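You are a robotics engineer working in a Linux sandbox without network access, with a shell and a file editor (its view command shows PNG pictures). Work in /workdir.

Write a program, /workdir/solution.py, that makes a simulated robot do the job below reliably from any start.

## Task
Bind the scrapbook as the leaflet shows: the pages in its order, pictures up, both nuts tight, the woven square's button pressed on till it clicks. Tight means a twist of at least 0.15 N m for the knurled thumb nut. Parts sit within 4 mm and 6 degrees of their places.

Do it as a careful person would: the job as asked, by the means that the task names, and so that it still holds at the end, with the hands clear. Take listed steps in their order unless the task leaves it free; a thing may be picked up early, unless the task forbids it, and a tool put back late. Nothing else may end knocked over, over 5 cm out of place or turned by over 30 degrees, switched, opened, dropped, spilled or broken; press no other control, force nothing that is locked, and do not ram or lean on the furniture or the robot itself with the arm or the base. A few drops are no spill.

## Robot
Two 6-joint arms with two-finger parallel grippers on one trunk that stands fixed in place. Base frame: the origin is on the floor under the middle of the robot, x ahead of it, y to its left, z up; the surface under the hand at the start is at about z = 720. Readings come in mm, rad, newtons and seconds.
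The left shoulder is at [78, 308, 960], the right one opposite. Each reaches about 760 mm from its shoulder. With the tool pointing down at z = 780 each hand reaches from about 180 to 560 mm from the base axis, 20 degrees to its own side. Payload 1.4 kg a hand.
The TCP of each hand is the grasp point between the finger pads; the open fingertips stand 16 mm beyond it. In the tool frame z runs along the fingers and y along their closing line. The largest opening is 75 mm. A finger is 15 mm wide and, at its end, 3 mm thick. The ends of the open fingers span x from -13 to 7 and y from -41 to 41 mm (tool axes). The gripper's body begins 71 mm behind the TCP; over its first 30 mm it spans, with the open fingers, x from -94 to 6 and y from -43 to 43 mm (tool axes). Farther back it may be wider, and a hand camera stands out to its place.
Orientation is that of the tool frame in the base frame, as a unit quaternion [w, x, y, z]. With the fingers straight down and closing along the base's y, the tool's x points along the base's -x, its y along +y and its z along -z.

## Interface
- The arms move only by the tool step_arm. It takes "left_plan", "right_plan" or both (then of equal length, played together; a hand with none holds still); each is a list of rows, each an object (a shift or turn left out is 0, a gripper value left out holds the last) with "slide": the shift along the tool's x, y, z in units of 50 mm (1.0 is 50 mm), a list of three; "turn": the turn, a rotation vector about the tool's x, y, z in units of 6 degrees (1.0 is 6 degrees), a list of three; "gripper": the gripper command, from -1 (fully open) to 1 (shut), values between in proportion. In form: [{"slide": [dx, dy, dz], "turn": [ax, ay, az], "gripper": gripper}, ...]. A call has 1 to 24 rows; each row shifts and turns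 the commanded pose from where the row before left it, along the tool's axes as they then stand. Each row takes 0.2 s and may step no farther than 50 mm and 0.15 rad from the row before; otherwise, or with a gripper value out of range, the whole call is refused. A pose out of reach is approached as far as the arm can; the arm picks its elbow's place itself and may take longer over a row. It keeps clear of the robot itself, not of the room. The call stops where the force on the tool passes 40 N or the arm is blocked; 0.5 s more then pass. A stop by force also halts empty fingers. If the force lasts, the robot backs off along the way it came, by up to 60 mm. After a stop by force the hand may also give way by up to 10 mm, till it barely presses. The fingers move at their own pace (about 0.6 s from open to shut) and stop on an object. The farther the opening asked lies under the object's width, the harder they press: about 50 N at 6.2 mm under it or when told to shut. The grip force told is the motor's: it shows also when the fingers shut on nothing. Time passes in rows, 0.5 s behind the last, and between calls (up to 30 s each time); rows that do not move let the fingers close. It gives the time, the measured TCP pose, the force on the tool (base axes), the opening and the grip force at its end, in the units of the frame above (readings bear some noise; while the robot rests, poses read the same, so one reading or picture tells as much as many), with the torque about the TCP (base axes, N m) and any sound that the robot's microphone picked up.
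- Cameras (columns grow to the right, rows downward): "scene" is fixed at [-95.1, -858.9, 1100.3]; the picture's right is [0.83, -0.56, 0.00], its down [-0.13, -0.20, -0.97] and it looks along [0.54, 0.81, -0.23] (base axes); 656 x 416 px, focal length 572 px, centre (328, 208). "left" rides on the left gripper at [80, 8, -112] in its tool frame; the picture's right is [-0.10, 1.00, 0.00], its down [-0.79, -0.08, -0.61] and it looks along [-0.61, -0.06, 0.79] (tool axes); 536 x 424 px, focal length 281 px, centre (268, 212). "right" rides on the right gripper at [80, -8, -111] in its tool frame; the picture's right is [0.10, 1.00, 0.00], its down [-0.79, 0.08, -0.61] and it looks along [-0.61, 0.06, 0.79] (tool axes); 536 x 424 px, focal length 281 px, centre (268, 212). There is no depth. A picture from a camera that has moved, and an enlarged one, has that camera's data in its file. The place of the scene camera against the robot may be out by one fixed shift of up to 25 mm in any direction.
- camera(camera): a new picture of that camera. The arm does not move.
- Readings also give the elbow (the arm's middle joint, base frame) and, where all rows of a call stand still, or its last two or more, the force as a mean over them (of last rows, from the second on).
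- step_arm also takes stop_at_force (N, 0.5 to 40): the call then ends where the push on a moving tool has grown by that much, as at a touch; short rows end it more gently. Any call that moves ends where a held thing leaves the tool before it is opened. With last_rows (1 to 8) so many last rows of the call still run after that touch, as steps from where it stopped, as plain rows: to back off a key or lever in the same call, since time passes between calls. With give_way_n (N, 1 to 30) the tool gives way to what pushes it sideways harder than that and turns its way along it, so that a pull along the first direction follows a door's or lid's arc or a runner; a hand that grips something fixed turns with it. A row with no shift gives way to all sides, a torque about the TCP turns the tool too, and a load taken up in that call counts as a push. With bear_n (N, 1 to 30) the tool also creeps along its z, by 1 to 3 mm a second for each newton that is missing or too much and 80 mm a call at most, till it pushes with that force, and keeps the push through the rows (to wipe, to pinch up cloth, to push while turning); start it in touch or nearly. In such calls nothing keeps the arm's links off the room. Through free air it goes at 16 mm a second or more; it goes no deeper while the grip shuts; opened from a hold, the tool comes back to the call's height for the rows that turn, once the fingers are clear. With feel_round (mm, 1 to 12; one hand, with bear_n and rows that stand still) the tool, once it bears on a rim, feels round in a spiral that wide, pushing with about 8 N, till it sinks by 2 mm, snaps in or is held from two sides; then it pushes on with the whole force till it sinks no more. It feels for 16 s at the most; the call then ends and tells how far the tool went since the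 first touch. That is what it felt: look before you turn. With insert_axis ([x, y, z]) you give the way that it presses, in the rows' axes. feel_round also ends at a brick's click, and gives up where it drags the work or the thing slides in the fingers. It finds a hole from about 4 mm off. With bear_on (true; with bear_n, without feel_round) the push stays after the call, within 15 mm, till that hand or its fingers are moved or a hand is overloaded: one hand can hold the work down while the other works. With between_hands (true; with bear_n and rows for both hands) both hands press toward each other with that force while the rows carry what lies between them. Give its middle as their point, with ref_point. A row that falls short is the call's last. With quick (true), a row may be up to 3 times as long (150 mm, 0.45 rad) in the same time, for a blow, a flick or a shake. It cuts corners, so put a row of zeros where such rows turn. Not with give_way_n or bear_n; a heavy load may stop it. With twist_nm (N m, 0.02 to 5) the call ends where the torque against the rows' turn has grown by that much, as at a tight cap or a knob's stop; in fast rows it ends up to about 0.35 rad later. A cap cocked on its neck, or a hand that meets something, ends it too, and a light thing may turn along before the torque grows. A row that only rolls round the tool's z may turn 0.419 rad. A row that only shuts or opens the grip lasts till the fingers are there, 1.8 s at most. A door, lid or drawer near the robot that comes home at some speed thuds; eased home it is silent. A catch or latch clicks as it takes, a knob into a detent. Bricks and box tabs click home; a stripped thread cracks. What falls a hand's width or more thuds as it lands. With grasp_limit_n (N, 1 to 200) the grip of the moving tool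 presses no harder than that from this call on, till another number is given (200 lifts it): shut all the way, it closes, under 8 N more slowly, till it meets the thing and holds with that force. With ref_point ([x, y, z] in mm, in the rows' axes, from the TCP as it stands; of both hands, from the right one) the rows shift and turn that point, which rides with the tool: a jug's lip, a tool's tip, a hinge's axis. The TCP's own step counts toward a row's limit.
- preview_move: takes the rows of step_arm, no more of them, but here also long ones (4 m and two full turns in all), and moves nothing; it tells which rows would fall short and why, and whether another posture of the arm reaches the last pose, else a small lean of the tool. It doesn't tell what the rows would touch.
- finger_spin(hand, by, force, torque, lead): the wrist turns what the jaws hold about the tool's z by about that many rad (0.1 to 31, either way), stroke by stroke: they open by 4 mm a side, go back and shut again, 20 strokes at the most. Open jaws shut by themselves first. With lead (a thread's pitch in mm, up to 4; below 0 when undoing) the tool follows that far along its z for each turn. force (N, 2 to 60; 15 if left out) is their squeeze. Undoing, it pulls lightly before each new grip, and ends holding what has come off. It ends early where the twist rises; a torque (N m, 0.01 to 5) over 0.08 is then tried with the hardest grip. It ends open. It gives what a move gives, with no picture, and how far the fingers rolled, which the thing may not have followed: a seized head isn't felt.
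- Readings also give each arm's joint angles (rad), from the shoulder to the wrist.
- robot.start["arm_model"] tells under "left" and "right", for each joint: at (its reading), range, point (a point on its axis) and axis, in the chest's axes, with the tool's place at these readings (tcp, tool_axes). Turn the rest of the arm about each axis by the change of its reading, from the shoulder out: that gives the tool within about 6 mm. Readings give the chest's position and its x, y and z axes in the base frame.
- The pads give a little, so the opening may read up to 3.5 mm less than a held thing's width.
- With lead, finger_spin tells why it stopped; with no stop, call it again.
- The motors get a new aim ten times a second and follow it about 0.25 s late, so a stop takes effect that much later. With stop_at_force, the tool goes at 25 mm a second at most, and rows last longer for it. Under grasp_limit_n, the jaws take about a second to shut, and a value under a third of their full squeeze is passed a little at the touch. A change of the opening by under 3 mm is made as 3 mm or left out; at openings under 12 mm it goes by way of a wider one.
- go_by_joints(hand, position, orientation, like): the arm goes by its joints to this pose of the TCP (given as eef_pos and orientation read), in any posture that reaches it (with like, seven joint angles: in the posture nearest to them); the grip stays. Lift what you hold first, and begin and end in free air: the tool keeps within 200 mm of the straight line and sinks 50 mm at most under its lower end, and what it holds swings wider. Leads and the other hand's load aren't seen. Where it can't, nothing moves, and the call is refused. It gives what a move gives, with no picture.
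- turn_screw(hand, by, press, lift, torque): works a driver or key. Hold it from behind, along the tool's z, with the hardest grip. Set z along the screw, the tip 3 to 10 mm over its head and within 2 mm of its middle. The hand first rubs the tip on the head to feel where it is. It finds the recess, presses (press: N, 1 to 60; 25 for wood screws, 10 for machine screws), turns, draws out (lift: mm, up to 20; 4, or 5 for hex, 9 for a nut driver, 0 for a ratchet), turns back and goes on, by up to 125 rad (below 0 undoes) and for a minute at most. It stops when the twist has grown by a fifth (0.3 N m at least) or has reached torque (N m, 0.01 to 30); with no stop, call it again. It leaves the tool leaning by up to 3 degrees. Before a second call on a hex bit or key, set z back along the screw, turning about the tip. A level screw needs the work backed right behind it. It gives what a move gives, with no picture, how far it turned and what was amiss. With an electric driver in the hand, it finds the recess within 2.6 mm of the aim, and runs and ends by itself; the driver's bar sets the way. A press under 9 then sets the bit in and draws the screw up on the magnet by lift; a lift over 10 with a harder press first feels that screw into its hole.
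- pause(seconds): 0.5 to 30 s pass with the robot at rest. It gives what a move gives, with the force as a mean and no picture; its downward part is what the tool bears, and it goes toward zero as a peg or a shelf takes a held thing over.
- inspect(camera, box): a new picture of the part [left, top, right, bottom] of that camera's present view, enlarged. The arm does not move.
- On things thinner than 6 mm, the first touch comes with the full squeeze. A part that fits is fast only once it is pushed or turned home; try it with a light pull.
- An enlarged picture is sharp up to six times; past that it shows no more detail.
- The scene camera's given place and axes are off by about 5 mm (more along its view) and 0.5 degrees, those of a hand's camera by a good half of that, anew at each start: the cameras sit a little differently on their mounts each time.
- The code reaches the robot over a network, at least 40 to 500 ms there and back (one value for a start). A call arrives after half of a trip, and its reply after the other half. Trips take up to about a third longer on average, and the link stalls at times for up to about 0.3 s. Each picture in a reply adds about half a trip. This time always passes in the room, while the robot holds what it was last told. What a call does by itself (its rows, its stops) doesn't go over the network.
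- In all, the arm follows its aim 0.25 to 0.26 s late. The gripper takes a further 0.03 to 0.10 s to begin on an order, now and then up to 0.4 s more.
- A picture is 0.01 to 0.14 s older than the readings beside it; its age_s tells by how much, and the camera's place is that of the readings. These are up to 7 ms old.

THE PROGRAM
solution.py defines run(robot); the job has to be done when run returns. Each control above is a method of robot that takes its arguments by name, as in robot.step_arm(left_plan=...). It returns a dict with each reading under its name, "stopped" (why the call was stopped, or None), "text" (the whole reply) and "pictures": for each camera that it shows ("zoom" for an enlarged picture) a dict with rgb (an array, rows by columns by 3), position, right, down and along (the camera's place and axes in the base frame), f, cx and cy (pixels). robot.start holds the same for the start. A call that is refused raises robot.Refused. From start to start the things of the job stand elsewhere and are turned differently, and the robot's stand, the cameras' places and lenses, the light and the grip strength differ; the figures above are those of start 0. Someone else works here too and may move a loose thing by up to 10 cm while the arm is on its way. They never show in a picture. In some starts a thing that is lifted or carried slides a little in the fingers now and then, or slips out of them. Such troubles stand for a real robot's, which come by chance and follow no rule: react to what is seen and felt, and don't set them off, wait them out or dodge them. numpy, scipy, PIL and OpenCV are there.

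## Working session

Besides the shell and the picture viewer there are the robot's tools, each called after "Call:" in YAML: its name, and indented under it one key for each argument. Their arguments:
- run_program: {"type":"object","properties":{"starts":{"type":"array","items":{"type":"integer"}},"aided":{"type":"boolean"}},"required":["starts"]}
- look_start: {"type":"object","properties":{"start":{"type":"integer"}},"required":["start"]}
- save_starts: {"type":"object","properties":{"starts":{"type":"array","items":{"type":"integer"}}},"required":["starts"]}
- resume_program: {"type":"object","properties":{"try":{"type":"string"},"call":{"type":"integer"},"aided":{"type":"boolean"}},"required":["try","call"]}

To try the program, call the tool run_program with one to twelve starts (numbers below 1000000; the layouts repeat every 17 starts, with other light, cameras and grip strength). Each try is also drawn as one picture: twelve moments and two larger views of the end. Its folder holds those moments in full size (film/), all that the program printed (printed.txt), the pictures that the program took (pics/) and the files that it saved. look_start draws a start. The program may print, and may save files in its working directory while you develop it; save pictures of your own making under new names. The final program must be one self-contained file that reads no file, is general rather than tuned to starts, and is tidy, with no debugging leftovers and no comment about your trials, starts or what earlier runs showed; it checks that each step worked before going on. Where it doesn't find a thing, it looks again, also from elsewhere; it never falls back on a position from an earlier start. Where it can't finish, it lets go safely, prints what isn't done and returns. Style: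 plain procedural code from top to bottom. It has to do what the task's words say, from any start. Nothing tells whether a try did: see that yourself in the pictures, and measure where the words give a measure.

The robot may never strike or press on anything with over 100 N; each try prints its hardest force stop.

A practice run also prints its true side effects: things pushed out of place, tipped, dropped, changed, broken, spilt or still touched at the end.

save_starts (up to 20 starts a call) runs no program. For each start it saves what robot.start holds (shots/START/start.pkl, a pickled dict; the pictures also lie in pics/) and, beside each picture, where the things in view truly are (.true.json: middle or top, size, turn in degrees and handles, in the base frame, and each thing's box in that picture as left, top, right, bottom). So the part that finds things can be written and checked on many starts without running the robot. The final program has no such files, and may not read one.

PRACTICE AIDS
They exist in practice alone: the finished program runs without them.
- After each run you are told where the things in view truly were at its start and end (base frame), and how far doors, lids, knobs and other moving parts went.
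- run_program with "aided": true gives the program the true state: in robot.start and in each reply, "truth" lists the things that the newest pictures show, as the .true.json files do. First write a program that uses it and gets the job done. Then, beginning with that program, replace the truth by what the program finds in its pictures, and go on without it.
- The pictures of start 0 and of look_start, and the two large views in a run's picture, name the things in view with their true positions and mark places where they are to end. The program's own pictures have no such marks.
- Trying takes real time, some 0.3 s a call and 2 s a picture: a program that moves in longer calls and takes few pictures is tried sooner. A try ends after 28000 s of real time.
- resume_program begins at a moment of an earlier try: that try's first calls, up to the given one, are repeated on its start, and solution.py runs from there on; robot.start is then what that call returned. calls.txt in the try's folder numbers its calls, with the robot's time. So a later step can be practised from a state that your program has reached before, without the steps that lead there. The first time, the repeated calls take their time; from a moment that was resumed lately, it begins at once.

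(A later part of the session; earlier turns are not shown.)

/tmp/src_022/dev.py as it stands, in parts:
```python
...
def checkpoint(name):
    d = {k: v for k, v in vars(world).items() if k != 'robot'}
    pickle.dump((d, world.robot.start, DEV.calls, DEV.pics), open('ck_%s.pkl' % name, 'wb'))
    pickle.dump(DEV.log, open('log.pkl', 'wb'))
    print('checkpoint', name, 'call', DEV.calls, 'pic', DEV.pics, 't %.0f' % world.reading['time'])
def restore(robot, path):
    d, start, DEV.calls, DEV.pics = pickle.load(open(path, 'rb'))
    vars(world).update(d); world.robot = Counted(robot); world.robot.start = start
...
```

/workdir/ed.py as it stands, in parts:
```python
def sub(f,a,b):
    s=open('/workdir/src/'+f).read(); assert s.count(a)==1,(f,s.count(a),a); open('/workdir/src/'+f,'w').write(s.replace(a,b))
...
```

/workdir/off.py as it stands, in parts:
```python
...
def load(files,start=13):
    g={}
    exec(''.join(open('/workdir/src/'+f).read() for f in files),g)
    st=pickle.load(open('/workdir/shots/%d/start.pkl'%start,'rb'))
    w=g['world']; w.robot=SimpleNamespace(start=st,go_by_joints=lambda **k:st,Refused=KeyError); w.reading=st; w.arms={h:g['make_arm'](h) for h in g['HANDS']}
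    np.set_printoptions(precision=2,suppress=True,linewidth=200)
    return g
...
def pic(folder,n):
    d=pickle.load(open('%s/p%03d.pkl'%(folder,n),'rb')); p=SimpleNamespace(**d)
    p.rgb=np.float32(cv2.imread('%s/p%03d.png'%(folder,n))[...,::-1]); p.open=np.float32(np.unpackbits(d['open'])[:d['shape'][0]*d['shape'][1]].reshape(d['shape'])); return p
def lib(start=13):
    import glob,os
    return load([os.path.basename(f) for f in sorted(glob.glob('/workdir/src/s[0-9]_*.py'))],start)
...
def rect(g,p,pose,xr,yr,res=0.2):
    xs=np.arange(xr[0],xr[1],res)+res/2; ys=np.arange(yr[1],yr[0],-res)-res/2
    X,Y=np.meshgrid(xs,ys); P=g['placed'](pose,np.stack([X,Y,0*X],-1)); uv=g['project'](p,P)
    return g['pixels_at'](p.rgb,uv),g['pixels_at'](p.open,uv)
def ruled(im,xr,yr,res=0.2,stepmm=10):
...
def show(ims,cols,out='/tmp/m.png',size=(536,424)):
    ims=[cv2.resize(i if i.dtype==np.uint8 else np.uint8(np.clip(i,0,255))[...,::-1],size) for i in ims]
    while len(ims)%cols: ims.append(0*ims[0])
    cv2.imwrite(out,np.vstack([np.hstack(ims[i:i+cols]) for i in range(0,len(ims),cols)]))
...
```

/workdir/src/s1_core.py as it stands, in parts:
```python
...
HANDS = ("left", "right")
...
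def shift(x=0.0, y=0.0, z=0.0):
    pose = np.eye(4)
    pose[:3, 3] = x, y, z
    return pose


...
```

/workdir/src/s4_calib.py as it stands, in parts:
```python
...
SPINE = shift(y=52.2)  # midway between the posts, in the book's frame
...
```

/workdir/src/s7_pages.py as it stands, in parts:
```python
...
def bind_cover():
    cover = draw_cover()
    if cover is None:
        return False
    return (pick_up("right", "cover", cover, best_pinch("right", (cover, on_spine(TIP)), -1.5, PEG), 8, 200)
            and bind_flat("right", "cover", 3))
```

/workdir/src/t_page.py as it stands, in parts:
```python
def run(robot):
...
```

```bash
cd /workdir; cat src/s5_parts.py src/s6_hold.py src/s7_pages.py; cat src/dev.py src/t_page.py mk.sh ed.py
```

```text
# ---------------------------------------------------------------- the parts and where to look for them

# A part's frame lies on its underside, midway between its holes or in its middle, with the book's axes once bound.
PAGES = ("red", "orange", "yellow", "green", "purple")
FORE_EDGE = -114.4
UPRIGHT = turn(z=90) @ turn(x=-90)  # how pages stand in the rack: holes down, picture toward the robot


def holes(colour, top):
    return [disc(colour, -6.6, top, 0, hole, 24) for hole in HOLES]


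def page_shape(colour):
    tab = 36 - 18 * PAGES.index(colour)
    block = oblong(colour, (66.2, 79.7), 2, 5, (0, -64))
    block.normals *= -1
    return [portion(oblong(colour, (90, 125.1), 2, 0, (0, FORE_EDGE + 62.55)),
                    lambda x, y: (y > FORE_EDGE + 1) | (abs(x - tab) > 10)),
            portion(oblong(colour, (16, 18), 2, 0, (tab, FORE_EDGE - 9), 3, 2), lambda x, y: y < FORE_EDGE - 1),
            block, *holes(colour, 2)]


SHAPES = {
    **{colour: page_shape(colour) for colour in PAGES},
    "cover": [oblong("teal", (96, 133), 3, 0, (0, -SPINE[1, 3])), *holes("teal", 3)],
    "spacer": [oblong("grey", (90, 16), 3, 0, spacing=2), oblong(None, (90, 16), 3, 3, spacing=2),
               *(disc("grey", -6.6, 3, 3, hole, 32) for hole in HOLES)],
    "nut": [disc("brass", 25, 12, 4), disc("brass", -5.5, 12, 12, count=12)],
    "square": [oblong("pink", (10.4, 10.4), 3, 3, (10.4 * i, 10.4 * j), 1.5, 4)
               for i, j in product(range(-2, 3), repeat=2) if (i + j) % 2 == 0 and (i or j)],
    "button": [disc("wood", 24, 11, 0)]}


def points_of(shape):
    return np.vstack([part.points for part in shape])


def around(shape, pose, border=8.0):
    """The corners of a box round a shape."""
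    points = points_of(shape)
    return placed(pose, list(product(*zip(points.min(0) - border, points.max(0) + border))))


def find_in_rack(kind):
    """The pose of a page or of the front cover in the rack, or None."""
    shape = [portion(part, lambda x, y: y < -90) for part in SHAPES[kind][:2]] if kind in PAGES else SHAPES[kind][:1]
    poses = grid(world.book @ shift(z=-1), np.arange(-140, 150, 1.5), np.arange(-245, -204, 2), pose=UPRIGHT)
    views = [(-10, (-150, 0, 230)), (60, (-150, 0, 230)), (-80, (-150, 0, 230)), (0, (-110, -90, 230))]
    for x, offset in views if kind in PAGES else [(110, (-220, 0, 150)), *views]:
        if not look("right", placed(world.book, [[x, -270, 110], [x, -180, 110]]), np.array(offset)):
            continue
        for pose, score in peaks(poses, scan(shape, poses, take("right")), 0.4)[:2]:
            close = take("right", around(shape, pose))
            pose, share = fit(shape, pose, [close], (5, 1.5, 5, 2, 2, 1), 4)
            note(kind, "score %.2f share %.2f" % (score, share), (inv(world.book) @ pose)[:3, 3])
            if share > 0.45:
                return pose
    return None


def find_lying(kind, hand, poses, places, least):
    """The pose of a part that lies in one of the poses, looked for over these places of the table; or None."""
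    shape = SHAPES[kind]
    for x, y in places:
        if not look(hand, placed(world.book @ shift(x, y), np.c_[circle(50, 8), np.zeros(8)]), np.array([-40, 0, 260])):
            continue
        for pose, score in peaks(poses, scan(shape, poses, take(hand)), 0.5)[:4]:
            close = take(hand, around(shape, pose, 15))
            pose, share = fit(shape, line_up(shape, pose, close, 5), [close], (5, 5, 1.5, 0.5, 0.5, 5), 2)
            note(kind, "score %.2f share %.2f" % (score, share), gap(world.book, pose) * [1, 1, 1, 57, 57, 57])
            if share > least:
                return pose
    return None

# ---------------------------------------------------------------- holding a part under the other hand's eye

def note_held(hand, kind, pose):
    """Notes where in the hand a part is."""
    arm = world.arms[hand]
    arm.held = inv(tool(hand)) @ pose
    arm.load = placed(arm.held, points_of(SHAPES[kind])[::4])


def holding(hand, pose):
    """The tool's pose at which the held part has this pose."""
    return pose @ inv(world.arms[hand].held)


def watch(hand, worker, points):
    """Sets a camera up to watch the points over the book, and finds how far its pose is off."""
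    points = np.vstack([points, placed(world.book, points_of(BOOK)[::6])])
    offset = (-30, 150, 200) if hand == "left" else (20, -150, 190)
    if not look(hand, points, np.array(offset), np.vstack([worker, spheres_now(OTHER[hand])])):
        return False
    take(hand)
    picture = take(hand, around(BOOK, world.book, 3))
    seen, share = fit(BOOK, world.book, [picture], (3, 3, 3, 0.6, 0.6, 0.6), 4)
    world.correction = world.book @ inv(seen)
    note("watch", hand, "eye", (inv(world.book) @ picture.pose)[:3, 3].round(), "share %.2f" % share, gap(world.book, seen) * [1, 1, 1, 57, 57, 57])
    return share > 0.2


def observe(hand, shape, pose, spread, reach):
    """A part's pose near `pose` as the watching camera shows it, and the share of its outline that is seen."""
    picture = take(hand, around(shape, pose, 4 + reach))
    picture.pose = world.correction @ picture.pose
    return fit(shape, line_up(shape, pose, picture, reach), [picture], spread, max(1.2, reach / 4))


def measure(hand, kind, reach):
    """The pose of the held part as the other hand's camera shows it, or None.

    The part may have slid and turned between the pads, but it keeps flat to them.
    """
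    held = world.arms[hand].held
    spread = np.r_[2, 2, 2, 0.7 + 3 * np.abs(held[1, :3])]
    pose, share = observe(OTHER[hand], SHAPES[kind], tool(hand) @ held, spread, reach)
    note("  seen %.2f" % share, gap(np.eye(4), inv(world.book @ SPINE) @ pose) * [1, 1, 1, 57.3, 57.3, 57.3], "moved", gap(tool(hand) @ world.arms[hand].held, pose)[:3])
    if share < 0.6:
        return None
    note_held(hand, kind, pose)
    return pose


def dip(hand, pose, sink):
    """Lifts the tool and lowers it through a pose to `sink` mm below, every joint coming from the same side each time."""
    now = joints(hand)
    high, near, low = (solve(hand, shift(z=z) @ pose, now, True) for z in (11, 3.5, -sink))
    if np.abs(high - now).max() > 0.25 or apart(arm_spheres(hand, low), spheres_now(OTHER[hand])) < 0:
        return False
    back = near - np.where(low >= near, 1, -1) * np.maximum(np.abs(near - high), 3 / LEVER)
    stops, rows = [now, high, back, back, near, near, low], [3, 1, 1, 4, 1, 7]
    return follow(hand, np.vstack([np.linspace(a, b, n + 1)[1:] for a, b, n in zip(stops, stops[1:], rows)]))


def thread_on(hand, kind, seat, sink):
    """Lowers the held part from the pose `seat`, where it meets the tips, by `sink` mm onto them.

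    Where it lands beside them, the next dip makes up for the miss.
    """
    arm = world.arms[hand]
    search = np.vstack([[0, 0], [0, 0], [0, 0], circle(0.6, 5), circle(1.2, 7)[::-1]])
    for _ in range(3):
        glide(hand, holding(hand, shift(z=14) @ seat), 6)
        if measure(hand, kind, 9) is None or measure(hand, kind, 3) is None:
            return False
        held, lead = arm.held, np.zeros(6)
        for count, aside in enumerate(search):
            aim = shift(*aside) @ seat
            if not dip(hand, moved(aim, lead) @ inv(held), sink):
                return False
            pose = measure(hand, kind, 5)
            if pose is not None and 1.6 < seat[2, 3] - pose[2, 3] < 0.6 * sink:
                glide(hand, holding(hand, shift(z=-sink) @ seat), 1.5, force=(0, 0, -1.5))
                pose = measure(hand, kind, 5)
            if pose is None:
                return False
            note("  dip", count, aside, lead[[0, 1, 5]] * [1, 1, 57], np.array(world.reading[hand + "_contact_force"]))
            if seat[2, 3] - pose[2, 3] > 3:
                return True
            if norm(gap(held, arm.held) * [1, 1, 1, 40, 40, 40]) > 5:
                break
            lead += gap(pose, aim) * [1, 1, 0, 0, 0, 1] * (0.8 if count == 0 else 0.5)
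    return False


def level(pose):
    return shift(*pose[:3, 3]) @ turn(z=heading(pose))


def pinch(tilt, below):
    """The tool's pose on a part: closing along the part's y, leaning toward its x, the tips `below` its underside."""
    return shift(z=-below) @ turn(y=-tilt) @ DOWN @ shift(-7 if tilt > 8 else -2, 0, -16)


def pick_up(hand, kind, pose, hold, size, force):
    """Takes a lying part, `size` mm across, with the tool at the pose `hold` on it."""
    shape, over = SHAPES[kind], solve(hand, shift(z=40) @ level(pose) @ hold)
    if over is None or not travel(hand, over, min(size + 18, FULL_OPENING), within=1.5):
        return False
    take(hand)
    close = take(hand, around(shape, pose, 12))
    seen, share = fit(shape, line_up(shape, level(pose), close, 8), [close], (4, 4, 2, 0.5, 0.5, 2), 1.5)
    note("  near %.2f" % share, gap(pose, seen) * [1, 1, 1, 57, 57, 57])
    if share < 0.6:
        return False
    grasp = level(seen) @ hold
    glide(hand, shift(z=14) @ grasp, 7, within=2)
    glide(hand, grasp, 3, within=1.5)
    grip(hand, 0, force)
    note("  grip", width(hand), world.reading[hand + "_gripper_force"], gap(grasp, tool(hand))[:3])
    note_held(hand, kind, level(seen))
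    glide(hand, shift(z=50) @ grasp, 7)
    return abs(width(hand) - size) < 4

# ---------------------------------------------------------------- pages

ALONG_PAGE = turn(x=-90) @ turn(z=180)
PAGE_GRIPS = [shift(-5, -82, 2.5) @ turn(z=-lean) @ ALONG_PAGE for lean in (17, 8, 28)]
PAGE_TILT = 26.5


def on_spine(height, tilt=0):
    """The pose of a part on the posts."""
    return world.book @ SPINE @ shift(z=height) @ turn(x=-tilt)


def laying_down():
    """Poses of the open right hand that let a page's fore edge slide off its lower finger, and take it away."""
    return [world.book @ shift(-3, y, world.stack + z) @ turn(x=-tilt) @ ALONG_PAGE @ shift(0, FULL_OPENING / 2, -16)
            for y, z, tilt in ((-52, 9, 50), (-94, 6, 58), (-100, 70, 58))]


def pull_out(foot):
    """Lifts what the right hand holds out of its slot, leaning it about `foot` only where the reach asks for it."""
    start, pull = tool("right"), 0
    for _ in range(10):
        rise = gap(start, tool("right"))[2]
        note("lifted", width("right"), pull, world.reading["right_contact_force"], gap(start, tool("right")) * [1, 1, 1, 57, 57, 57])
        if rise > 24:
            return True
        glide("right", within_reach("right", shift(z=rise + 10) @ start, foot, 0), 4, force=(0, 0, pull))
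        pull = pull + 2.5 if gap(start, tool("right"))[2] < rise + 3 else pull / 2
    return False


def draw_page(colour):
    """Takes a page out of the rack with the right hand and holds it beside the rack."""
    page = find_in_rack(colour)
    if page is None:
        return False
    page = shift(*page[:3, 3]) @ turn(z=heading(world.book)) @ UPRIGHT
    hold = max(PAGE_GRIPS, key=lambda hold: comfort("right", shift(-25, 0, 30) @ page @ hold))
    foot = placed(inv(hold), [0, 0, 0])
    grasp = within_reach("right", page @ hold, foot, 0.02)
    over = solve("right", within_reach("right", shift(z=80) @ grasp))
    if over is None or not travel("right", over, 22, within=1.5):
        return False
    glide("right", within_reach("right", shift(z=30) @ grasp, least=0.1), 8)
    glide("right", grasp, 6, within=2)
    note("grip", grip("right", 0), gap(tool("right"), page @ hold) * [1, 1, 1, 57, 57, 57], joints("right"))
    note_held("right", colour, tool("right") @ inv(hold))
    if not 1.5 < width("right") < 6 or not pull_out(foot):
        return False
    swung = about(shift(z=4) @ tool("right"), [0, 0, -166], world.book @ turn(x=36) @ inv(world.book))
    return glide("right", within_reach("right", swung), 12) and width("right") > 1.5


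def bind_page(colour):
    shape, seat = SHAPES[colour], on_spine(TIP, PAGE_TILT)
    if not draw_page(colour):
        return False
    worker = np.vstack([arm_spheres("right", solve("right", pose), FULL_OPENING)
                        for pose in (holding("right", seat), laying_down()[0])])
    if not travel("right", solve("right", holding("right", shift(0, -45, 70) @ seat))):
        return False
    if not watch("left", worker, placed(seat, points_of(shape)[::5])):
        return False
    if not thread_on("right", colour, seat, 6.5):
        return False
    grip("right", FULL_OPENING)
    world.arms["right"].load = None
    for pose in laying_down():
        glide("right", pose, 6)
    pose, share = observe("left", shape, on_spine(world.stack), (1, 1, 3, 2, 2, 1), 4)
    note("laid", share, gap(on_spine(world.stack), pose) * [1, 1, 1, 57, 57, 57])
    world.stack += 2
    return True


# ---------------------------------------------------------------- spacers and front cover

def best_pinch(hand, poses, below, at=np.eye(4)):
    """Of the ways to pinch a part at its spot `at`, the most upright one that has all its poses well in reach."""
    return max((at @ pinch(tilt, below) for tilt in (10, 15, 20, 25, 30, 35)),
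               key=lambda hold: min(comfort(hand, shift(z=40) @ pose @ hold) for pose in poses))


def bring_over(hand, kind, seat, opening):
    """Carries the held part to above its seat, and sets the other hand's camera to watch."""
    worker = arm_spheres(hand, solve(hand, holding(hand, seat), nearest=True), opening)
    over = solve(hand, holding(hand, shift(z=45) @ seat))
    return over is not None and travel(hand, over) and watch(OTHER[hand], worker, placed(seat, points_of(SHAPES[kind])[::5]))


def let_go(hand, opening, rise=45):
    grip(hand, opening)
    world.arms[hand].load = None
    glide(hand, within_reach(hand, shift(z=rise) @ tool(hand)), 7)


def bind_flat(hand, kind, thickness):
    """Threads the held part on the posts, lowers it to the pile and lets it go."""
    seat, rest, opening = on_spine(TIP), on_spine(world.stack), width(hand) + 10
    if not bring_over(hand, kind, seat, opening) or not thread_on(hand, kind, seat, 7):
        return False
    glide(hand, holding(hand, shift(z=4 if kind == "spacer" else 1) @ rest), 3)
    measure(hand, kind, 3)
    let_go(hand, opening, TIP + 25 - world.stack)
    pose, share = observe(OTHER[hand], SHAPES[kind], rest, (1, 1, 3, 2, 2, 1), 5)
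    note("laid", share, gap(rest, pose) * [1, 1, 1, 57, 57, 57])
    world.stack += thickness
    return True


def bind_spacer():
    poses = grid(world.book @ shift(z=-4), np.arange(15, 66, 2.5), np.arange(100, 335, 1.5), np.arange(-8, 9, 4))
    spacer = find_lying("spacer", "left", poses, ((40, 200), (40, 280), (40, 140)), 0.7)
    if spacer is None:
        return False
    return (pick_up("left", "spacer", spacer, best_pinch("left", (spacer, on_spine(TIP)), 3.5), 16, 20)
            and bind_flat("left", "spacer", 3))


PEG = shift(0, -SPINE[1, 3], 3)  # the foot of the peg, in the cover's frame


def draw_cover():
    """Takes the front cover out of the rack by its peg and lays it on the rack. Gives its pose there, or None."""
    shape, hold = SHAPES["cover"][:1], PEG @ turn(z=-90) @ shift(-2, 0, 1.5) @ turn(y=30) @ DOWN @ shift(3, 0, -16)
    world.boxes.pop("pages", None)
    put_box("cover", world.book, (100, -280, 0), (120, -170, 122))
    cover = find_in_rack("cover")
    if cover is None:
        return None
    cover = shift(*cover[:3, 3]) @ turn(z=heading(world.book)) @ UPRIGHT
    before = solve("right", cover @ hold @ shift(z=-45))
    if before is None or not travel("right", before, 30, within=1.5):
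        return None
    close = take("right")
    cover, share = fit(shape, line_up(shape, cover, close, 6), [close], (4, 2, 4, 1, 1, 1), 2)
    note("  near %.2f" % share, gap(world.book @ UPRIGHT, cover) * [1, 1, 1, 57, 57, 57])
    cover = shift(*cover[:3, 3]) @ turn(z=heading(world.book)) @ UPRIGHT
    glide("right", cover @ hold @ shift(z=-14), 7, within=2)
    take("right", around(shape, cover, -20))
    glide("right", cover @ hold, 3, within=1.5)
    note("grip", grip("right", 0), gap(tool("right"), cover @ hold) * [1, 1, 1, 57, 57, 57], joints("right"))
    note_held("right", "cover", cover)
    if not 4 < width("right") < 10 or not pull_out((0, 0, 0)):
        return None
    world.boxes.pop("cover")
    glide("right", shift(-20, 0, 45) @ tool("right"), 10)
    rest = world.book @ shift(0, -225, RACK_TOP) @ SPINE
    if not travel("right", solve("right", holding("right", shift(z=50) @ rest))):
        return None
    glide("right", holding("right", shift(z=1) @ rest), 5)
    let_go("right", 30)
    return rest


def bind_cover():
    cover = draw_cover()
    if cover is None:
        return False
    return (pick_up("right", "cover", cover, best_pinch("right", (cover, on_spine(TIP)), -1.5, PEG), 8, 200)
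            and bind_flat("right", "cover", 3))
# ---- development hooks (not part of the final program)
import pickle, os, time as _time
np.set_printoptions(precision=2, suppress=True, linewidth=200)
DEV = SimpleNamespace(calls=0, pics=0, keep=True)
_take = take
def take(hand, around=None):
    p = _take(hand, around); DEV.pics += 1; p.n = DEV.pics
    if DEV.keep:
        cv2.imwrite('p%03d.png' % p.n, np.uint8(np.clip(p.rgb, 0, 255))[..., ::-1])
        pickle.dump(dict({k: v for k, v in vars(p).items() if k not in ('rgb', 'open')}, open=np.packbits(p.open > .5), shape=p.open.shape,
                         reading={k: v for k, v in world.reading.items() if k not in ('pictures', 'text', 'arm_model')}, truth=DEV.truth), open('p%03d.pkl' % p.n, 'wb'))
    return p
class Counted:
    def __init__(s, r): s._r = r; s.start = r.start; s.Refused = r.Refused; DEV.truth = r.start.get('truth')
    def __getattr__(s, k):
        f = getattr(s._r, k)
        def g(**kw):
            DEV.calls += 1; o = f(**kw)
            if 'truth' in o and k in ('camera', 'inspect'): DEV.truth = o['truth']
            return o
        return g
_fit = fit
def fit(shape, pose, pictures, spread, reach):
    out = _fit(shape, pose, pictures, spread, reach)
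    if DEV.keep and hasattr(pictures[0], 'n'):
        pickle.dump((shape, pose, [p.pose for p in pictures], spread, reach, out), open('f%03d.pkl' % pictures[0].n, 'wb'))
    return out
_calibrate = calibrate
def calibrate(s):
    world.sightings = s; _calibrate(s)
DEV.log = []
_send = send
def send(hand, aims, opening=None, **options):
    ok = _send(hand, aims, opening, **options); r = world.reading; q = motor_angles(hand)
    if ok: DEV.log.append((hand, world.arms[hand].aim.copy(), q, jacobian(hand, q)[1], r[hand + '_contact_force'], r[hand + '_torque'], r['time']))
    return ok
def checkpoint(name):
    d = {k: v for k, v in vars(world).items() if k != 'robot'}
    pickle.dump((d, world.robot.start, DEV.calls, DEV.pics), open('ck_%s.pkl' % name, 'wb'))
    pickle.dump(DEV.log, open('log.pkl', 'wb'))
    print('checkpoint', name, 'call', DEV.calls, 'pic', DEV.pics, 't %.0f' % world.reading['time'])
def restore(robot, path):
    d, start, DEV.calls, DEV.pics = pickle.load(open(path, 'rb'))
    vars(world).update(d); world.robot = Counted(robot); world.robot.start = start
def note(*a):
    with open('notes.txt', 'a') as f: print('%4.0f p%03d' % (world.reading['time'], DEV.pics), *a, file=f)
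def run(robot):
    begin(Counted(robot)); world.stack = 1.5; DEV.keep = False
    print('book', find_book(), learn_arms(), world.book[:3,3], heading(world.book))
    checkpoint('cal'); DEV.keep = True
    for c in PAGES:
        if not (bind_page(c) and bind_spacer()): break
        checkpoint(c)
    else:
        print('cover', bind_cover())
    checkpoint('end')
#!/bin/bash
cd /workdir; cat src/s[0-9]_*.py src/dev.py src/$1 > solution.py; python3 -m py_compile solution.py
def sub(f,a,b):
    s=open('/workdir/src/'+f).read(); assert s.count(a)==1,(f,s.count(a),a); open('/workdir/src/'+f,'w').write(s.replace(a,b))
def between(f,a,b,new):
    s=open('/workdir/src/'+f).read(); i=s.index(a); j=s.index(b,i) if b else len(s); open('/workdir/src/'+f,'w').write(s[:i]+new+s[j:])
```

```bash
cd /workdir; cat off.py v1.py dips.py; ls runs/024_start0 | grep -v '^[pf][0-9]' ; ls runs/024_start0/film; python3 v1.py runs/024_start0 148 151
```

```text
import sys,pickle,numpy as np
from types import SimpleNamespace
def load(files,start=13):
    g={}
    exec(''.join(open('/workdir/src/'+f).read() for f in files),g)
    st=pickle.load(open('/workdir/shots/%d/start.pkl'%start,'rb'))
    w=g['world']; w.robot=SimpleNamespace(start=st,go_by_joints=lambda **k:st,Refused=KeyError); w.reading=st; w.arms={h:g['make_arm'](h) for h in g['HANDS']}
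    np.set_printoptions(precision=2,suppress=True,linewidth=200)
    return g
import cv2
def pic(folder,n):
    d=pickle.load(open('%s/p%03d.pkl'%(folder,n),'rb')); p=SimpleNamespace(**d)
    p.rgb=np.float32(cv2.imread('%s/p%03d.png'%(folder,n))[...,::-1]); p.open=np.float32(np.unpackbits(d['open'])[:d['shape'][0]*d['shape'][1]].reshape(d['shape'])); return p
def lib(start=13):
    import glob,os
    return load([os.path.basename(f) for f in sorted(glob.glob('/workdir/src/s[0-9]_*.py'))],start)
def state(g,folder,name='cal'):
    d,start,_,_=pickle.load(open('%s/ck_%s.pkl'%(folder,name),'rb')); vars(g['world']).update(d); g['world'].robot=SimpleNamespace(start=start); return g['world']
def overlay(g,p,shape,pose,reach=1.0,im=None):
    im=np.uint8(np.clip(p.rgb,0,255))[...,::-1].copy() if im is None else im
    for part in shape:
        P,A,F,C=g['trace'](part,pose,p,reach)
        for u,v,c in zip(g['project'](p,P),g['project'](p,P+A*F[:,None]),C):
            cv2.circle(im,tuple(np.int32((u-.5)*16).tolist()),12,(255,255,255),-1,cv2.LINE_AA,4)
            if c>.3: cv2.circle(im,tuple(np.int32((v-.5)*16).tolist()),12,(0,0,255),-1,cv2.LINE_AA,4)
    return im
def rect(g,p,pose,xr,yr,res=0.2):
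    xs=np.arange(xr[0],xr[1],res)+res/2; ys=np.arange(yr[1],yr[0],-res)-res/2
    X,Y=np.meshgrid(xs,ys); P=g['placed'](pose,np.stack([X,Y,0*X],-1)); uv=g['project'](p,P)
    return g['pixels_at'](p.rgb,uv),g['pixels_at'](p.open,uv)
def ruled(im,xr,yr,res=0.2,stepmm=10):
    im=np.uint8(np.clip(im,0,255))[...,::-1].copy()
    for x in range(int(np.ceil(xr[0]/stepmm))*stepmm,int(xr[1]),stepmm):
        u=int(round((x-xr[0])/res)); cv2.line(im,(u,0),(u,8),(255,255,255),1); cv2.putText(im,str(x),(u-8,20),0,.35,(255,255,255),1)
        for y in range(int(np.ceil(yr[0]/stepmm))*stepmm,int(yr[1]),stepmm):
            v=int(round((yr[1]-y)/res)); cv2.circle(im,(u,v),1,(255,255,255),-1)
    for y in range(int(np.ceil(yr[0]/stepmm))*stepmm,int(yr[1]),stepmm):
        v=int(round((yr[1]-y)/res)); cv2.putText(im,str(y),(2,v+4),0,.35,(255,255,255),1)
    return im
def recal(g,f):
    """old dataset -> new calibration"""
    w=state(g,f); old=w.book; S=[]; w.reading=w.robot.start
    for h in g['HANDS']:
        a=w.arms[h]; a.base=np.eye(4); a.offsets=a.errors[:6]; a.give=a.errors[6:9]; a.lens=g['step'](a.errors[9:])
    import glob
    P=[pic(f,n+1) for n in range(len(glob.glob(f+'/p*.pkl')))]
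    for p in P[:-16]:
        if p.f<400: continue
        p.pose=g['true_camera'](p.hand,p.read); B,sh=g['fit']([g['BACK_COVER']],old,[p],(5,5,5,2,2,2),4); B,sh=g['fit'](g['BOOK'],B,[p],(15,15,15,4,4,4),2.5)
        if sh>.5: S.append((p.hand,p.read,np.linalg.inv(p.pose)@B))
    w.errors=np.zeros(42); g['calibrate'](S)
    for p in P: p.pose=g['true_camera'](p.hand,p.read)
    print(f,len(S),w.book[:3,3],g['heading'](w.book),np.sqrt((w.misses**2).mean(0)))
    return w,P
def show(ims,cols,out='/tmp/m.png',size=(536,424)):
    ims=[cv2.resize(i if i.dtype==np.uint8 else np.uint8(np.clip(i,0,255))[...,::-1],size) for i in ims]
    while len(ims)%cols: ims.append(0*ims[0])
    cv2.imwrite(out,np.vstack([np.hstack(ims[i:i+cols]) for i in range(0,len(ims),cols)]))
def bundle(g,model,v,S,P,its=4,reach=1.2,spread=(8,8,8,3,3,3)):
    """fit dimensions v of model(v) to pictures S with poses P"""
    v=np.array(v,float); outline=g['outline']
    for it in range(its):
        sh=model(v); A=[];b=[]; alt=[model(v+1e-3*np.eye(len(v))[j]) for j in range(len(v))]; shares=[]
        for i,p in enumerate(S):
            P[i],share=g['fit'](sh,P[i],[p],spread,reach); shares.append(share); rows=[];F=[];C=[]
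            for k,part in enumerate(sh):
                pts,ac=outline(part,P[i],p.pose[:3,3]); t=g['trace'](part,P[i],p,reach)
                if not len(t[0]): continue
                idx=[np.abs(pts-q).sum(1).argmin() for q in t[0]]
                d=[((outline(m[k],P[i],p.pose[:3,3])[0]-pts)*ac).sum(1)[idx]/1e-3 if len(m[k].points)==len(pts) else np.zeros(len(idx)) for m in alt]
                rows.append(np.c_[np.array(d).T,t[1],np.cross(t[0]-P[i][:3,3],t[1])]);F.append(t[2]);C.append(t[3])
            R=np.vstack(rows);F=np.concatenate(F);C=np.concatenate(C); w=np.sqrt(C/(1+(F/(reach/2))**2)**2)
            R=R*w[:,None];F=F*w; Q,_=np.linalg.qr(R[:,-6:]); A.append(R[:,:-6]-Q@(Q.T@R[:,:-6])); b.append(F-Q@(Q.T@F))
        A=np.vstack(A);b=np.concatenate(b); v=v+np.linalg.solve(A.T@A+.3*np.eye(len(v)),A.T@b)
    print(v,'rms %.3f share %.2f'%(b.std(),np.mean(shares))); return v
import sys
from off import *
g=lib(0); f=sys.argv[1]; ims=[]
for n in map(int,sys.argv[2:]):
    p=pic(f,n)
    try:
        shape,pose,poses,spread,reach,out=pickle.load(open('%s/f%03d.pkl'%(f,n),'rb')); p.pose=poses[0]
        im=overlay(g,p,shape,out[0])
    except FileNotFoundError: im=np.uint8(np.clip(p.rgb,0,255))[...,::-1].copy()
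    cv2.putText(im,str(n),(5,15),0,.5,(0,255,255),1); ims.append(im)
show(ims,min(3,len(ims)) if len(ims)!=4 else 2)
import sys,re
for f in sys.argv[1:]:
    print('==',f); L=open(f+'/notes.txt').read().split('\n'); out=''
    for i,l in enumerate(L):
        if ' dip ' in l:
            m=re.search(r'\[(.*?)\]',L[i-1]); v=[float(x) for x in m.group(1).split()]
            out+=' (%.1f %.1f %.1f r%.0f y%.1f)'%(v[0],v[1],v[2],v[3],v[5])
        elif 'seen' in l or 'lifted' in l or 'tilt' in l or 'near' in l or 'grip' in l: pass
        else:
            if out: print('    ',out); out=''
            print(re.sub(r'\s+',' ',l)[:130])
calls.txt
ck_cal.pkl
ck_end.pkl
ck_green.pkl
ck_orange.pkl
ck_purple.pkl
ck_red.pkl
ck_yellow.pkl
film
film.png
log.pkl
notes.txt
pics
printed.txt
solution.py
00_0s.png
01_47s.png
02_78s.png
03_126s.png
04_163s.png
05_233s.png
06_295s.png
07_422s.png
08_526s.png
09_727s.png
10_855s.png
11_1001s.png
```

View /tmp/m.png

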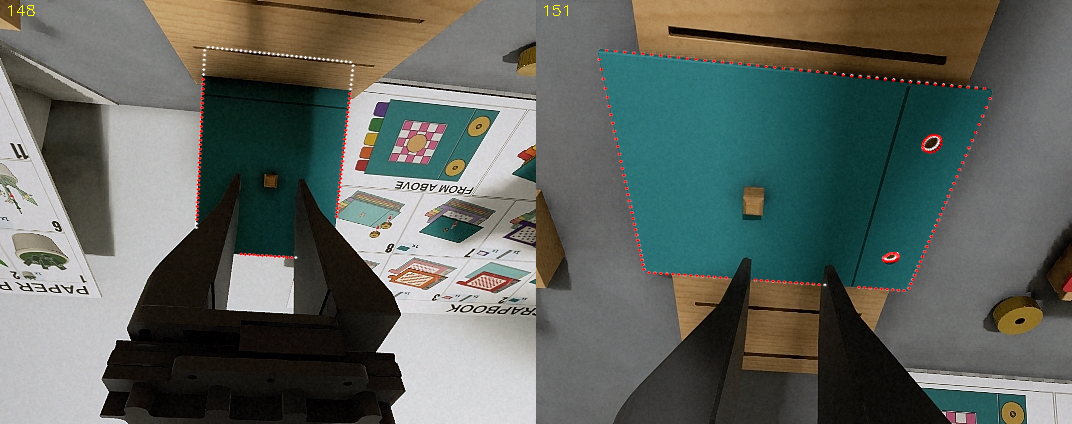

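```bash
cd /workdir; cat > x7.py <<'E'
from off import *
g=lib(0); ims=[]
for f,n in (('runs/024_start0',151),('runs/024_start16',188),('runs/024_start1',145),('runs/024_start3',157)):
    p=pic(f,n); shape,pose,poses,spread,reach,out=pickle.load(open('%s/f%03d.pkl'%(f,n),'rb')); p.pose=poses[0]
    P,sh=g['fit'](shape,out[0],[p],(5,5,5,3,3,3),1.2)
    print(sh,(np.linalg.inv(P)@p.pose)[:3,3])
    for z in (3,13):
        im,_=rect(g,p,P@g['shift'](z=z),(-20,20),(-82,-42),0.1); ims.append(ruled(im*1.6,(-20,20),(-82,-42),0.1,5))
show(ims,4,size=(400,400))
E
python3 x7.py
```

```text
0.8509615384615384 [-96.65 -60.81 156.63]
0.8663594470046083 [-114.74  -60.26  138.22]
0.8851674641148325 [-92.22 -61.22 157.5 ]
0.8571428571428571 [-121.54  -54.94  129.01]
```

View /tmp/m.png

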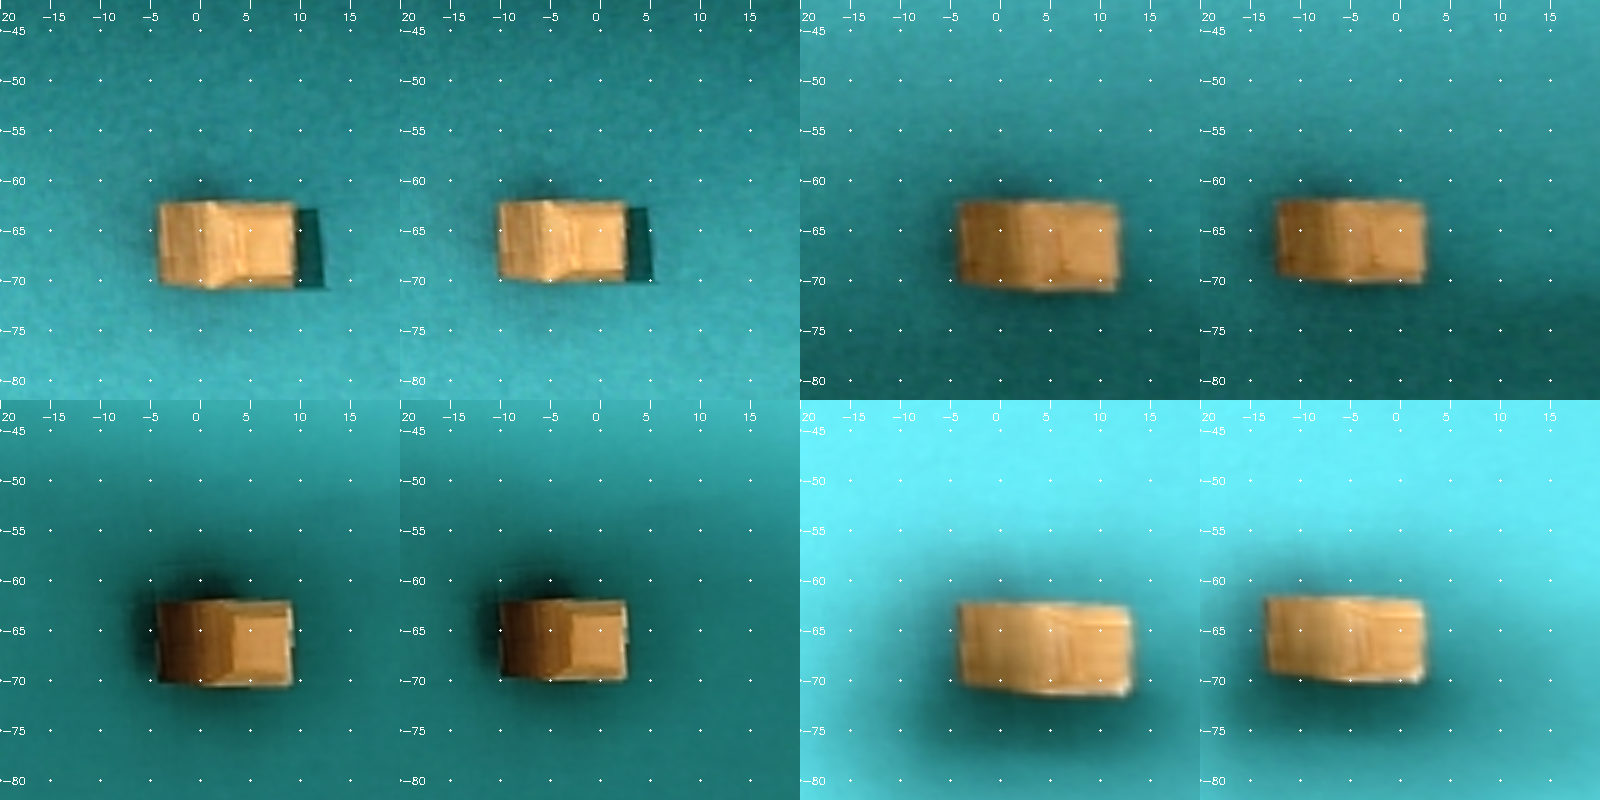

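```bash
cd /workdir; python3 - <<'E'
from ed import *
sub('s7_pages.py','PEG = shift(0, -SPINE[1, 3], 3)','PEG = shift(0, -66, 3)')
s=open('src/dev.py').read()
s+='''
def resume(robot):
    import glob
    now = robot.start
    best = None
    for line in open('/workdir/cks.txt'):
        path = line.strip()
        d = pickle.load(open(path, 'rb'))[0]['reading']
        cost = abs(d['time'] - now['time']) / 50 + sum(norm(np.subtract(d[h + '_eef_pos'], now[h + '_eef_pos'])) for h in HANDS)
        if not best or cost < best[0]: best = cost, path
    print('resume', best, now['time'])
    restore(robot, best[1])
    return best[1]
'''
open('src/dev.py','w').write(s)
open('src/t_cover.py','w').write('''def run(robot):
    resume(robot)
    print('cover', bind_cover())
    checkpoint('cover')
''')
E
ls $PWD/runs/024_start*/ck_purple.pkl > cks.txt; ./mk.sh t_cover.py; sed -n 405,414p runs/024_start0/calls.txt | cut -c1-200; cat runs/024_start0/printed.txt
```

```text
405 921.2 s step_arm
406 921.6 s inspect
407 923.2 s step_arm
408 923.6 s inspect
409 925.4 s step_arm
410 927.5 s step_arm
411 927.9 s inspect
412 934.1 s step_arm
413 934.5 s camera
414 935.2 s inspect
book True True [ 387.01 -140.3   738.  ] -0.7378013078022876
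checkpoint cal call 70 pic 37 t 165
checkpoint red call 137 pic 58 t 312
checkpoint orange call 206 pic 78 t 465
checkpoint yellow call 278 pic 102 t 630
checkpoint green call 343 pic 122 t 776
checkpoint purple call 411 pic 145 t 928
cover False
checkpoint end call 452 pic 151 t 1001
```

Call:
resume_program:
  try: "024_start0"
  call: 411

```text
start 0: the program ran to its end; ended at 1025 s after 51 calls; force stops 0; side effects: none; picture: runs/025_start0/film.png
truly, at the start (base frame, mm): red scrapbook page middle [466.0, -358.0, 797.0], turned 180.0 degrees; spine spacer middle [435.0, 170.0, 735.0], turned -91.0 degrees; orange scrapbook page middle [298.0, -358.0, 797.0], turned 180.0 degrees; spine spacer middle [435.0, 126.0, 735.0], turned -90.0 degrees; yellow scrapbook page middle [382.0, -358.0, 797.0], turned 180.0 degrees; spine spacer middle [435.0, 82.0, 735.0], turned -89.0 degrees; green scrapbook page middle [424.0, -358.0, 797.0], turned -180.0 degrees; spine spacer middle [435.0, 38.0, 735.0], turned -91.0 degrees; purple scrapbook page middle [340.0, -358.0, 797.0], turned -180.0 degrees; spine spacer middle [435.0, -6.0, 735.0], turned -90.0 degrees; scrapbook front cover middle [505.0, -358.0, 792.0], turned 180.0 degrees; woven square middle [320.0, 147.0, 737.0], turned -86.0 degrees; wooden button middle [560.0, 172.0, 725.0], turned -17.0 degrees; knurled thumb nut middle [311.0, -205.0, 726.0], turned 41.0 degrees; yellow bead middle [280.0, -563.0, 727.0], turned 0.0 degrees; yellow bead middle [280.0, -613.0, 727.0], turned 0.0 degrees
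truly, at the end (base frame, mm): red scrapbook page middle [396.0, -141.0, 742.0], turned -89.0 degrees; spine spacer middle [395.0, -81.0, 762.0], turned -90.0 degrees; orange scrapbook page middle [395.0, -141.0, 747.0], turned -90.0 degrees; spine spacer middle [394.0, -82.0, 742.0], turned -90.0 degrees; yellow scrapbook page middle [395.0, -143.0, 751.0], turned -90.0 degrees; spine spacer middle [395.0, -82.0, 747.0], turned -90.0 degrees; green scrapbook page middle [394.0, -142.0, 756.0], turned -91.0 degrees; purple scrapbook page middle [396.0, -141.0, 761.0], turned -89.0 degrees; scrapbook front cover middle [395.0, -132.0, 770.0], turned -90.0 degrees; woven square middle [320.0, 147.0, 737.0], turned -86.0 degrees; wooden button middle [560.0, 172.0, 725.0], turned -17.0 degrees; knurled thumb nut middle [311.0, -205.0, 726.0], turned 41.0 degrees; knurled thumb nut middle [476.0, -212.0, 726.0], turned -25.0 degrees; scrapbook back cover middle [395.0, -133.0, 756.0], turned -90.0 degrees; scrapbook leaflet middle [645.0, -98.0, 853.0], turned -92.0 degrees; short stem middle [440.0, -498.0, 771.0], turned -90.0 degrees
resume (np.float64(0.2908427124746226), '/workdir/runs/024_start0/ck_purple.pkl') 927.9
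cover True
checkpoint cover call 462 pic 158 t 1024
```

```bash
cd /workdir; ls runs | tail -3
```

```text
024_start16
024_start3
025_start0
```

```bash
cd /workdir; cat runs/025_start0/notes.txt | cut -c1-200; python3 v1.py runs/025_start0 149 151 153 154 156 158
```

```text
 934 p147 cover score 0.68 share 0.65 [ 117.1  -226.53    1.86]
 943 p148   near 0.58 [ 112.24 -227.18    3.2    -0.3     0.14    0.05]
 951 p149 grip 7.0 [ 0.09 -1.23  1.05  0.04  0.04 -0.36] [-0.23  0.46  2.49 -0.84  1.38 -0.11]
 951 p149 lifted 7.0 0 [-1.7, 0.1, 0.2] [0. 0. 0. 0. 0. 0.]
 953 p149 lifted 7.0 0.0 [-0.4, 0.3, -2.5] [ 0.05  0.16  9.33 -0.   -0.11 -0.01]
 954 p149 lifted 7.0 0.0 [-0.8, 0.2, -2.5] [ 0.08 -0.17 18.17 -0.   -0.02 -0.  ]
 956 p149 lifted 7.0 0.0 [0.1, -0.7, -3.3] [-1.35  0.77 25.96  0.03  0.38 -0.08]
 982 p151   near 0.86 [-0.55 -3.39 -0.39 -0.19  0.26 -0.79]
 989 p151   grip 7.0 50.0 [ 0.    0.23 -0.37]
1008 p153 watch left eye [-41. 236. 225.] share 0.45 [-2.72 -0.54  0.12 -0.19 -0.29 -0.17]
1012 p154   seen 0.90 [ 0.08 -2.28 51.63  0.56  0.84 -0.55] moved [ 0.6  -1.64  1.26]
1012 p155   seen 0.90 [ 0.06 -2.2  51.7   0.62  0.92 -0.54] moved [-0.02  0.07  0.07]
1017 p156   seen 0.81 [-0.78  0.38 28.77 -0.05  0.08 -0.1 ] moved [ 0.68 -0.18 -0.85]
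1017 p156   dip 0 [0. 0.] [0. 0. 0.] [1.  0.  1.2]
1019 p157   seen 0.82 [-0.32  0.69 27.59  0.07  0.04  0.34] moved [-0.83  1.82  0.23]
1024 p158 laid 0.8246445497630331 [-0.33  0.72 -1.52  0.22  0.44  0.34]
```

View /tmp/m.png

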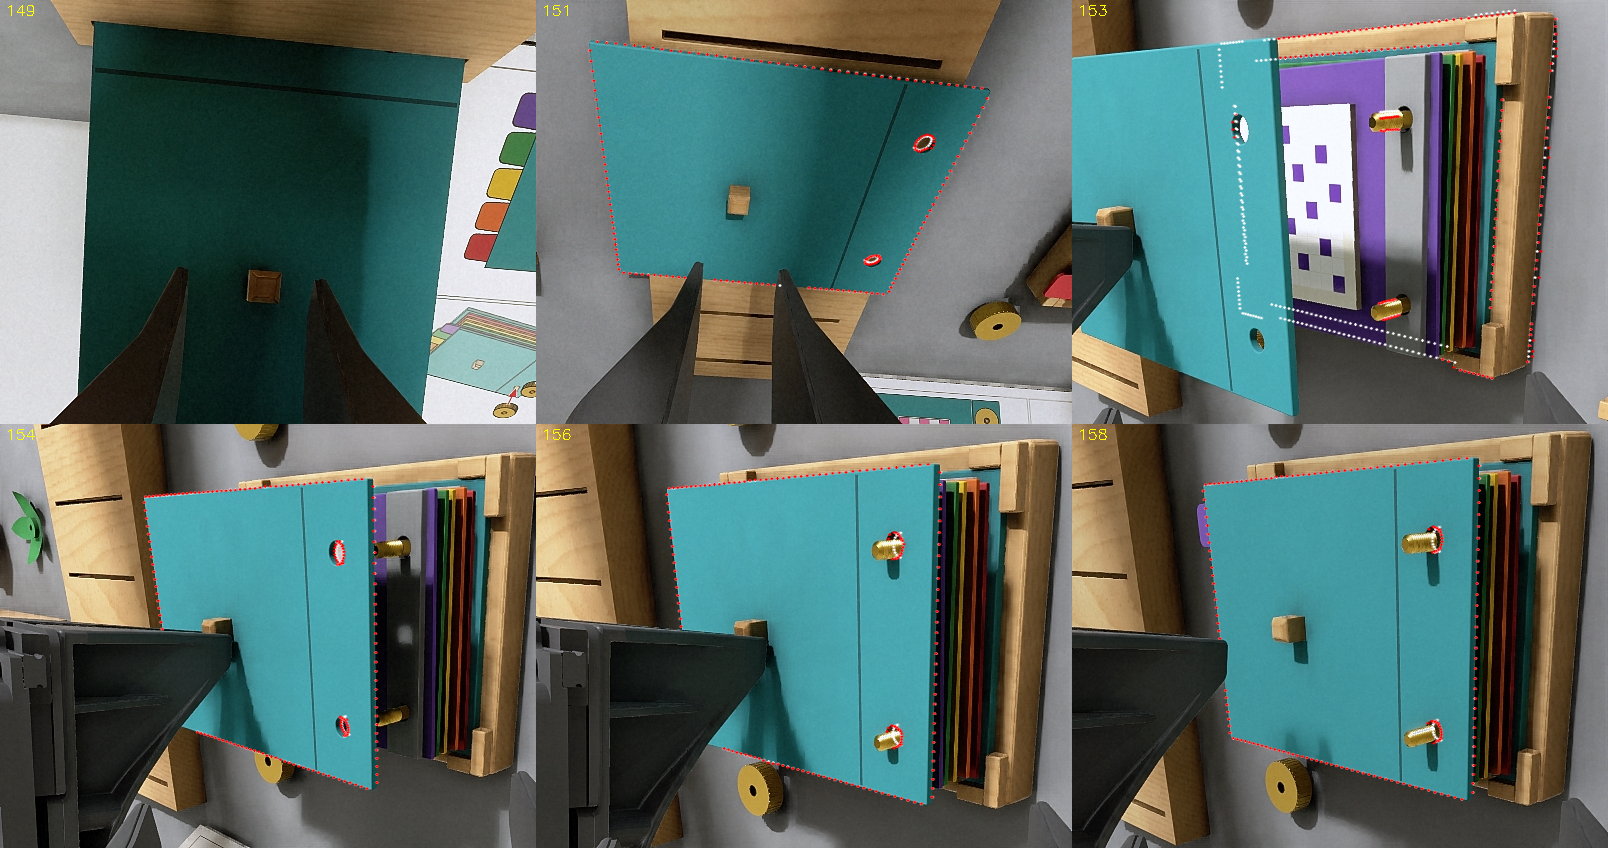

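```bash
cd /workdir; ls shots; python3 - <<'E'
import json,glob,pickle
D=pickle.load(open('/tmp/D.pkl','rb')); print(type(D),len(D)); 
k=list(D)[0] if isinstance(D,dict) else 0
print(list(D) if isinstance(D,dict) else '', type(D[k]))
j=json.load(open(glob.glob('shots/0/pics/*scene*.true.json')[0])); print(str(j)[:900])
E
```

```text
0
1
10
11
12
13
14
15
16
17
19
2
3
30
34
36
4
47
5
6
7
8
9
<class 'dict'> 4
[0, 12, 1, 8] <class 'tuple'>
{'time_s': 0.0, 'things': [{'name': 'red scrapbook page', 'centre': [466.0, -358.0, 797.0], 'size': [143.0, 90.0, 5.0], 'yaw': 180.0, 'tilt': 91, 'foot_top_z': [726.0, 869.0], 'box': [446, 225, 498, 330]}, {'name': 'spine spacer', 'centre': [435.0, 170.0, 735.0], 'size': [16.0, 90.0, 3.0], 'yaw': -91.0, 'tilt': 0, 'foot_top_z': [734.0, 737.0], 'box': [248, 233, 289, 242]}, {'name': 'orange scrapbook page', 'centre': [298.0, -358.0, 797.0], 'size': [143.0, 90.0, 5.0], 'yaw': 180.0, 'tilt': 91, 'foot_top_z': [726.0, 869.0], 'box': [350, 249, 398, 366]}, {'name': 'spine spacer', 'centre': [435.0, 126.0, 735.0], 'size': [16.0, 90.0, 3.0], 'yaw': -90.0, 'tilt': 0, 'foot_top_z': [734.0, 737.0], 'box': [258, 238, 300, 248]}, {'name': 'yellow scrapbook page', 'centre': [382.0, -358.0, 797.0], 'size': [143.0, 90.0, 5.0], 'yaw': 180.0, 'tilt': 91, 'foot_top_z': [726.0, 869.0], 'box': [401, 241, 45
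```

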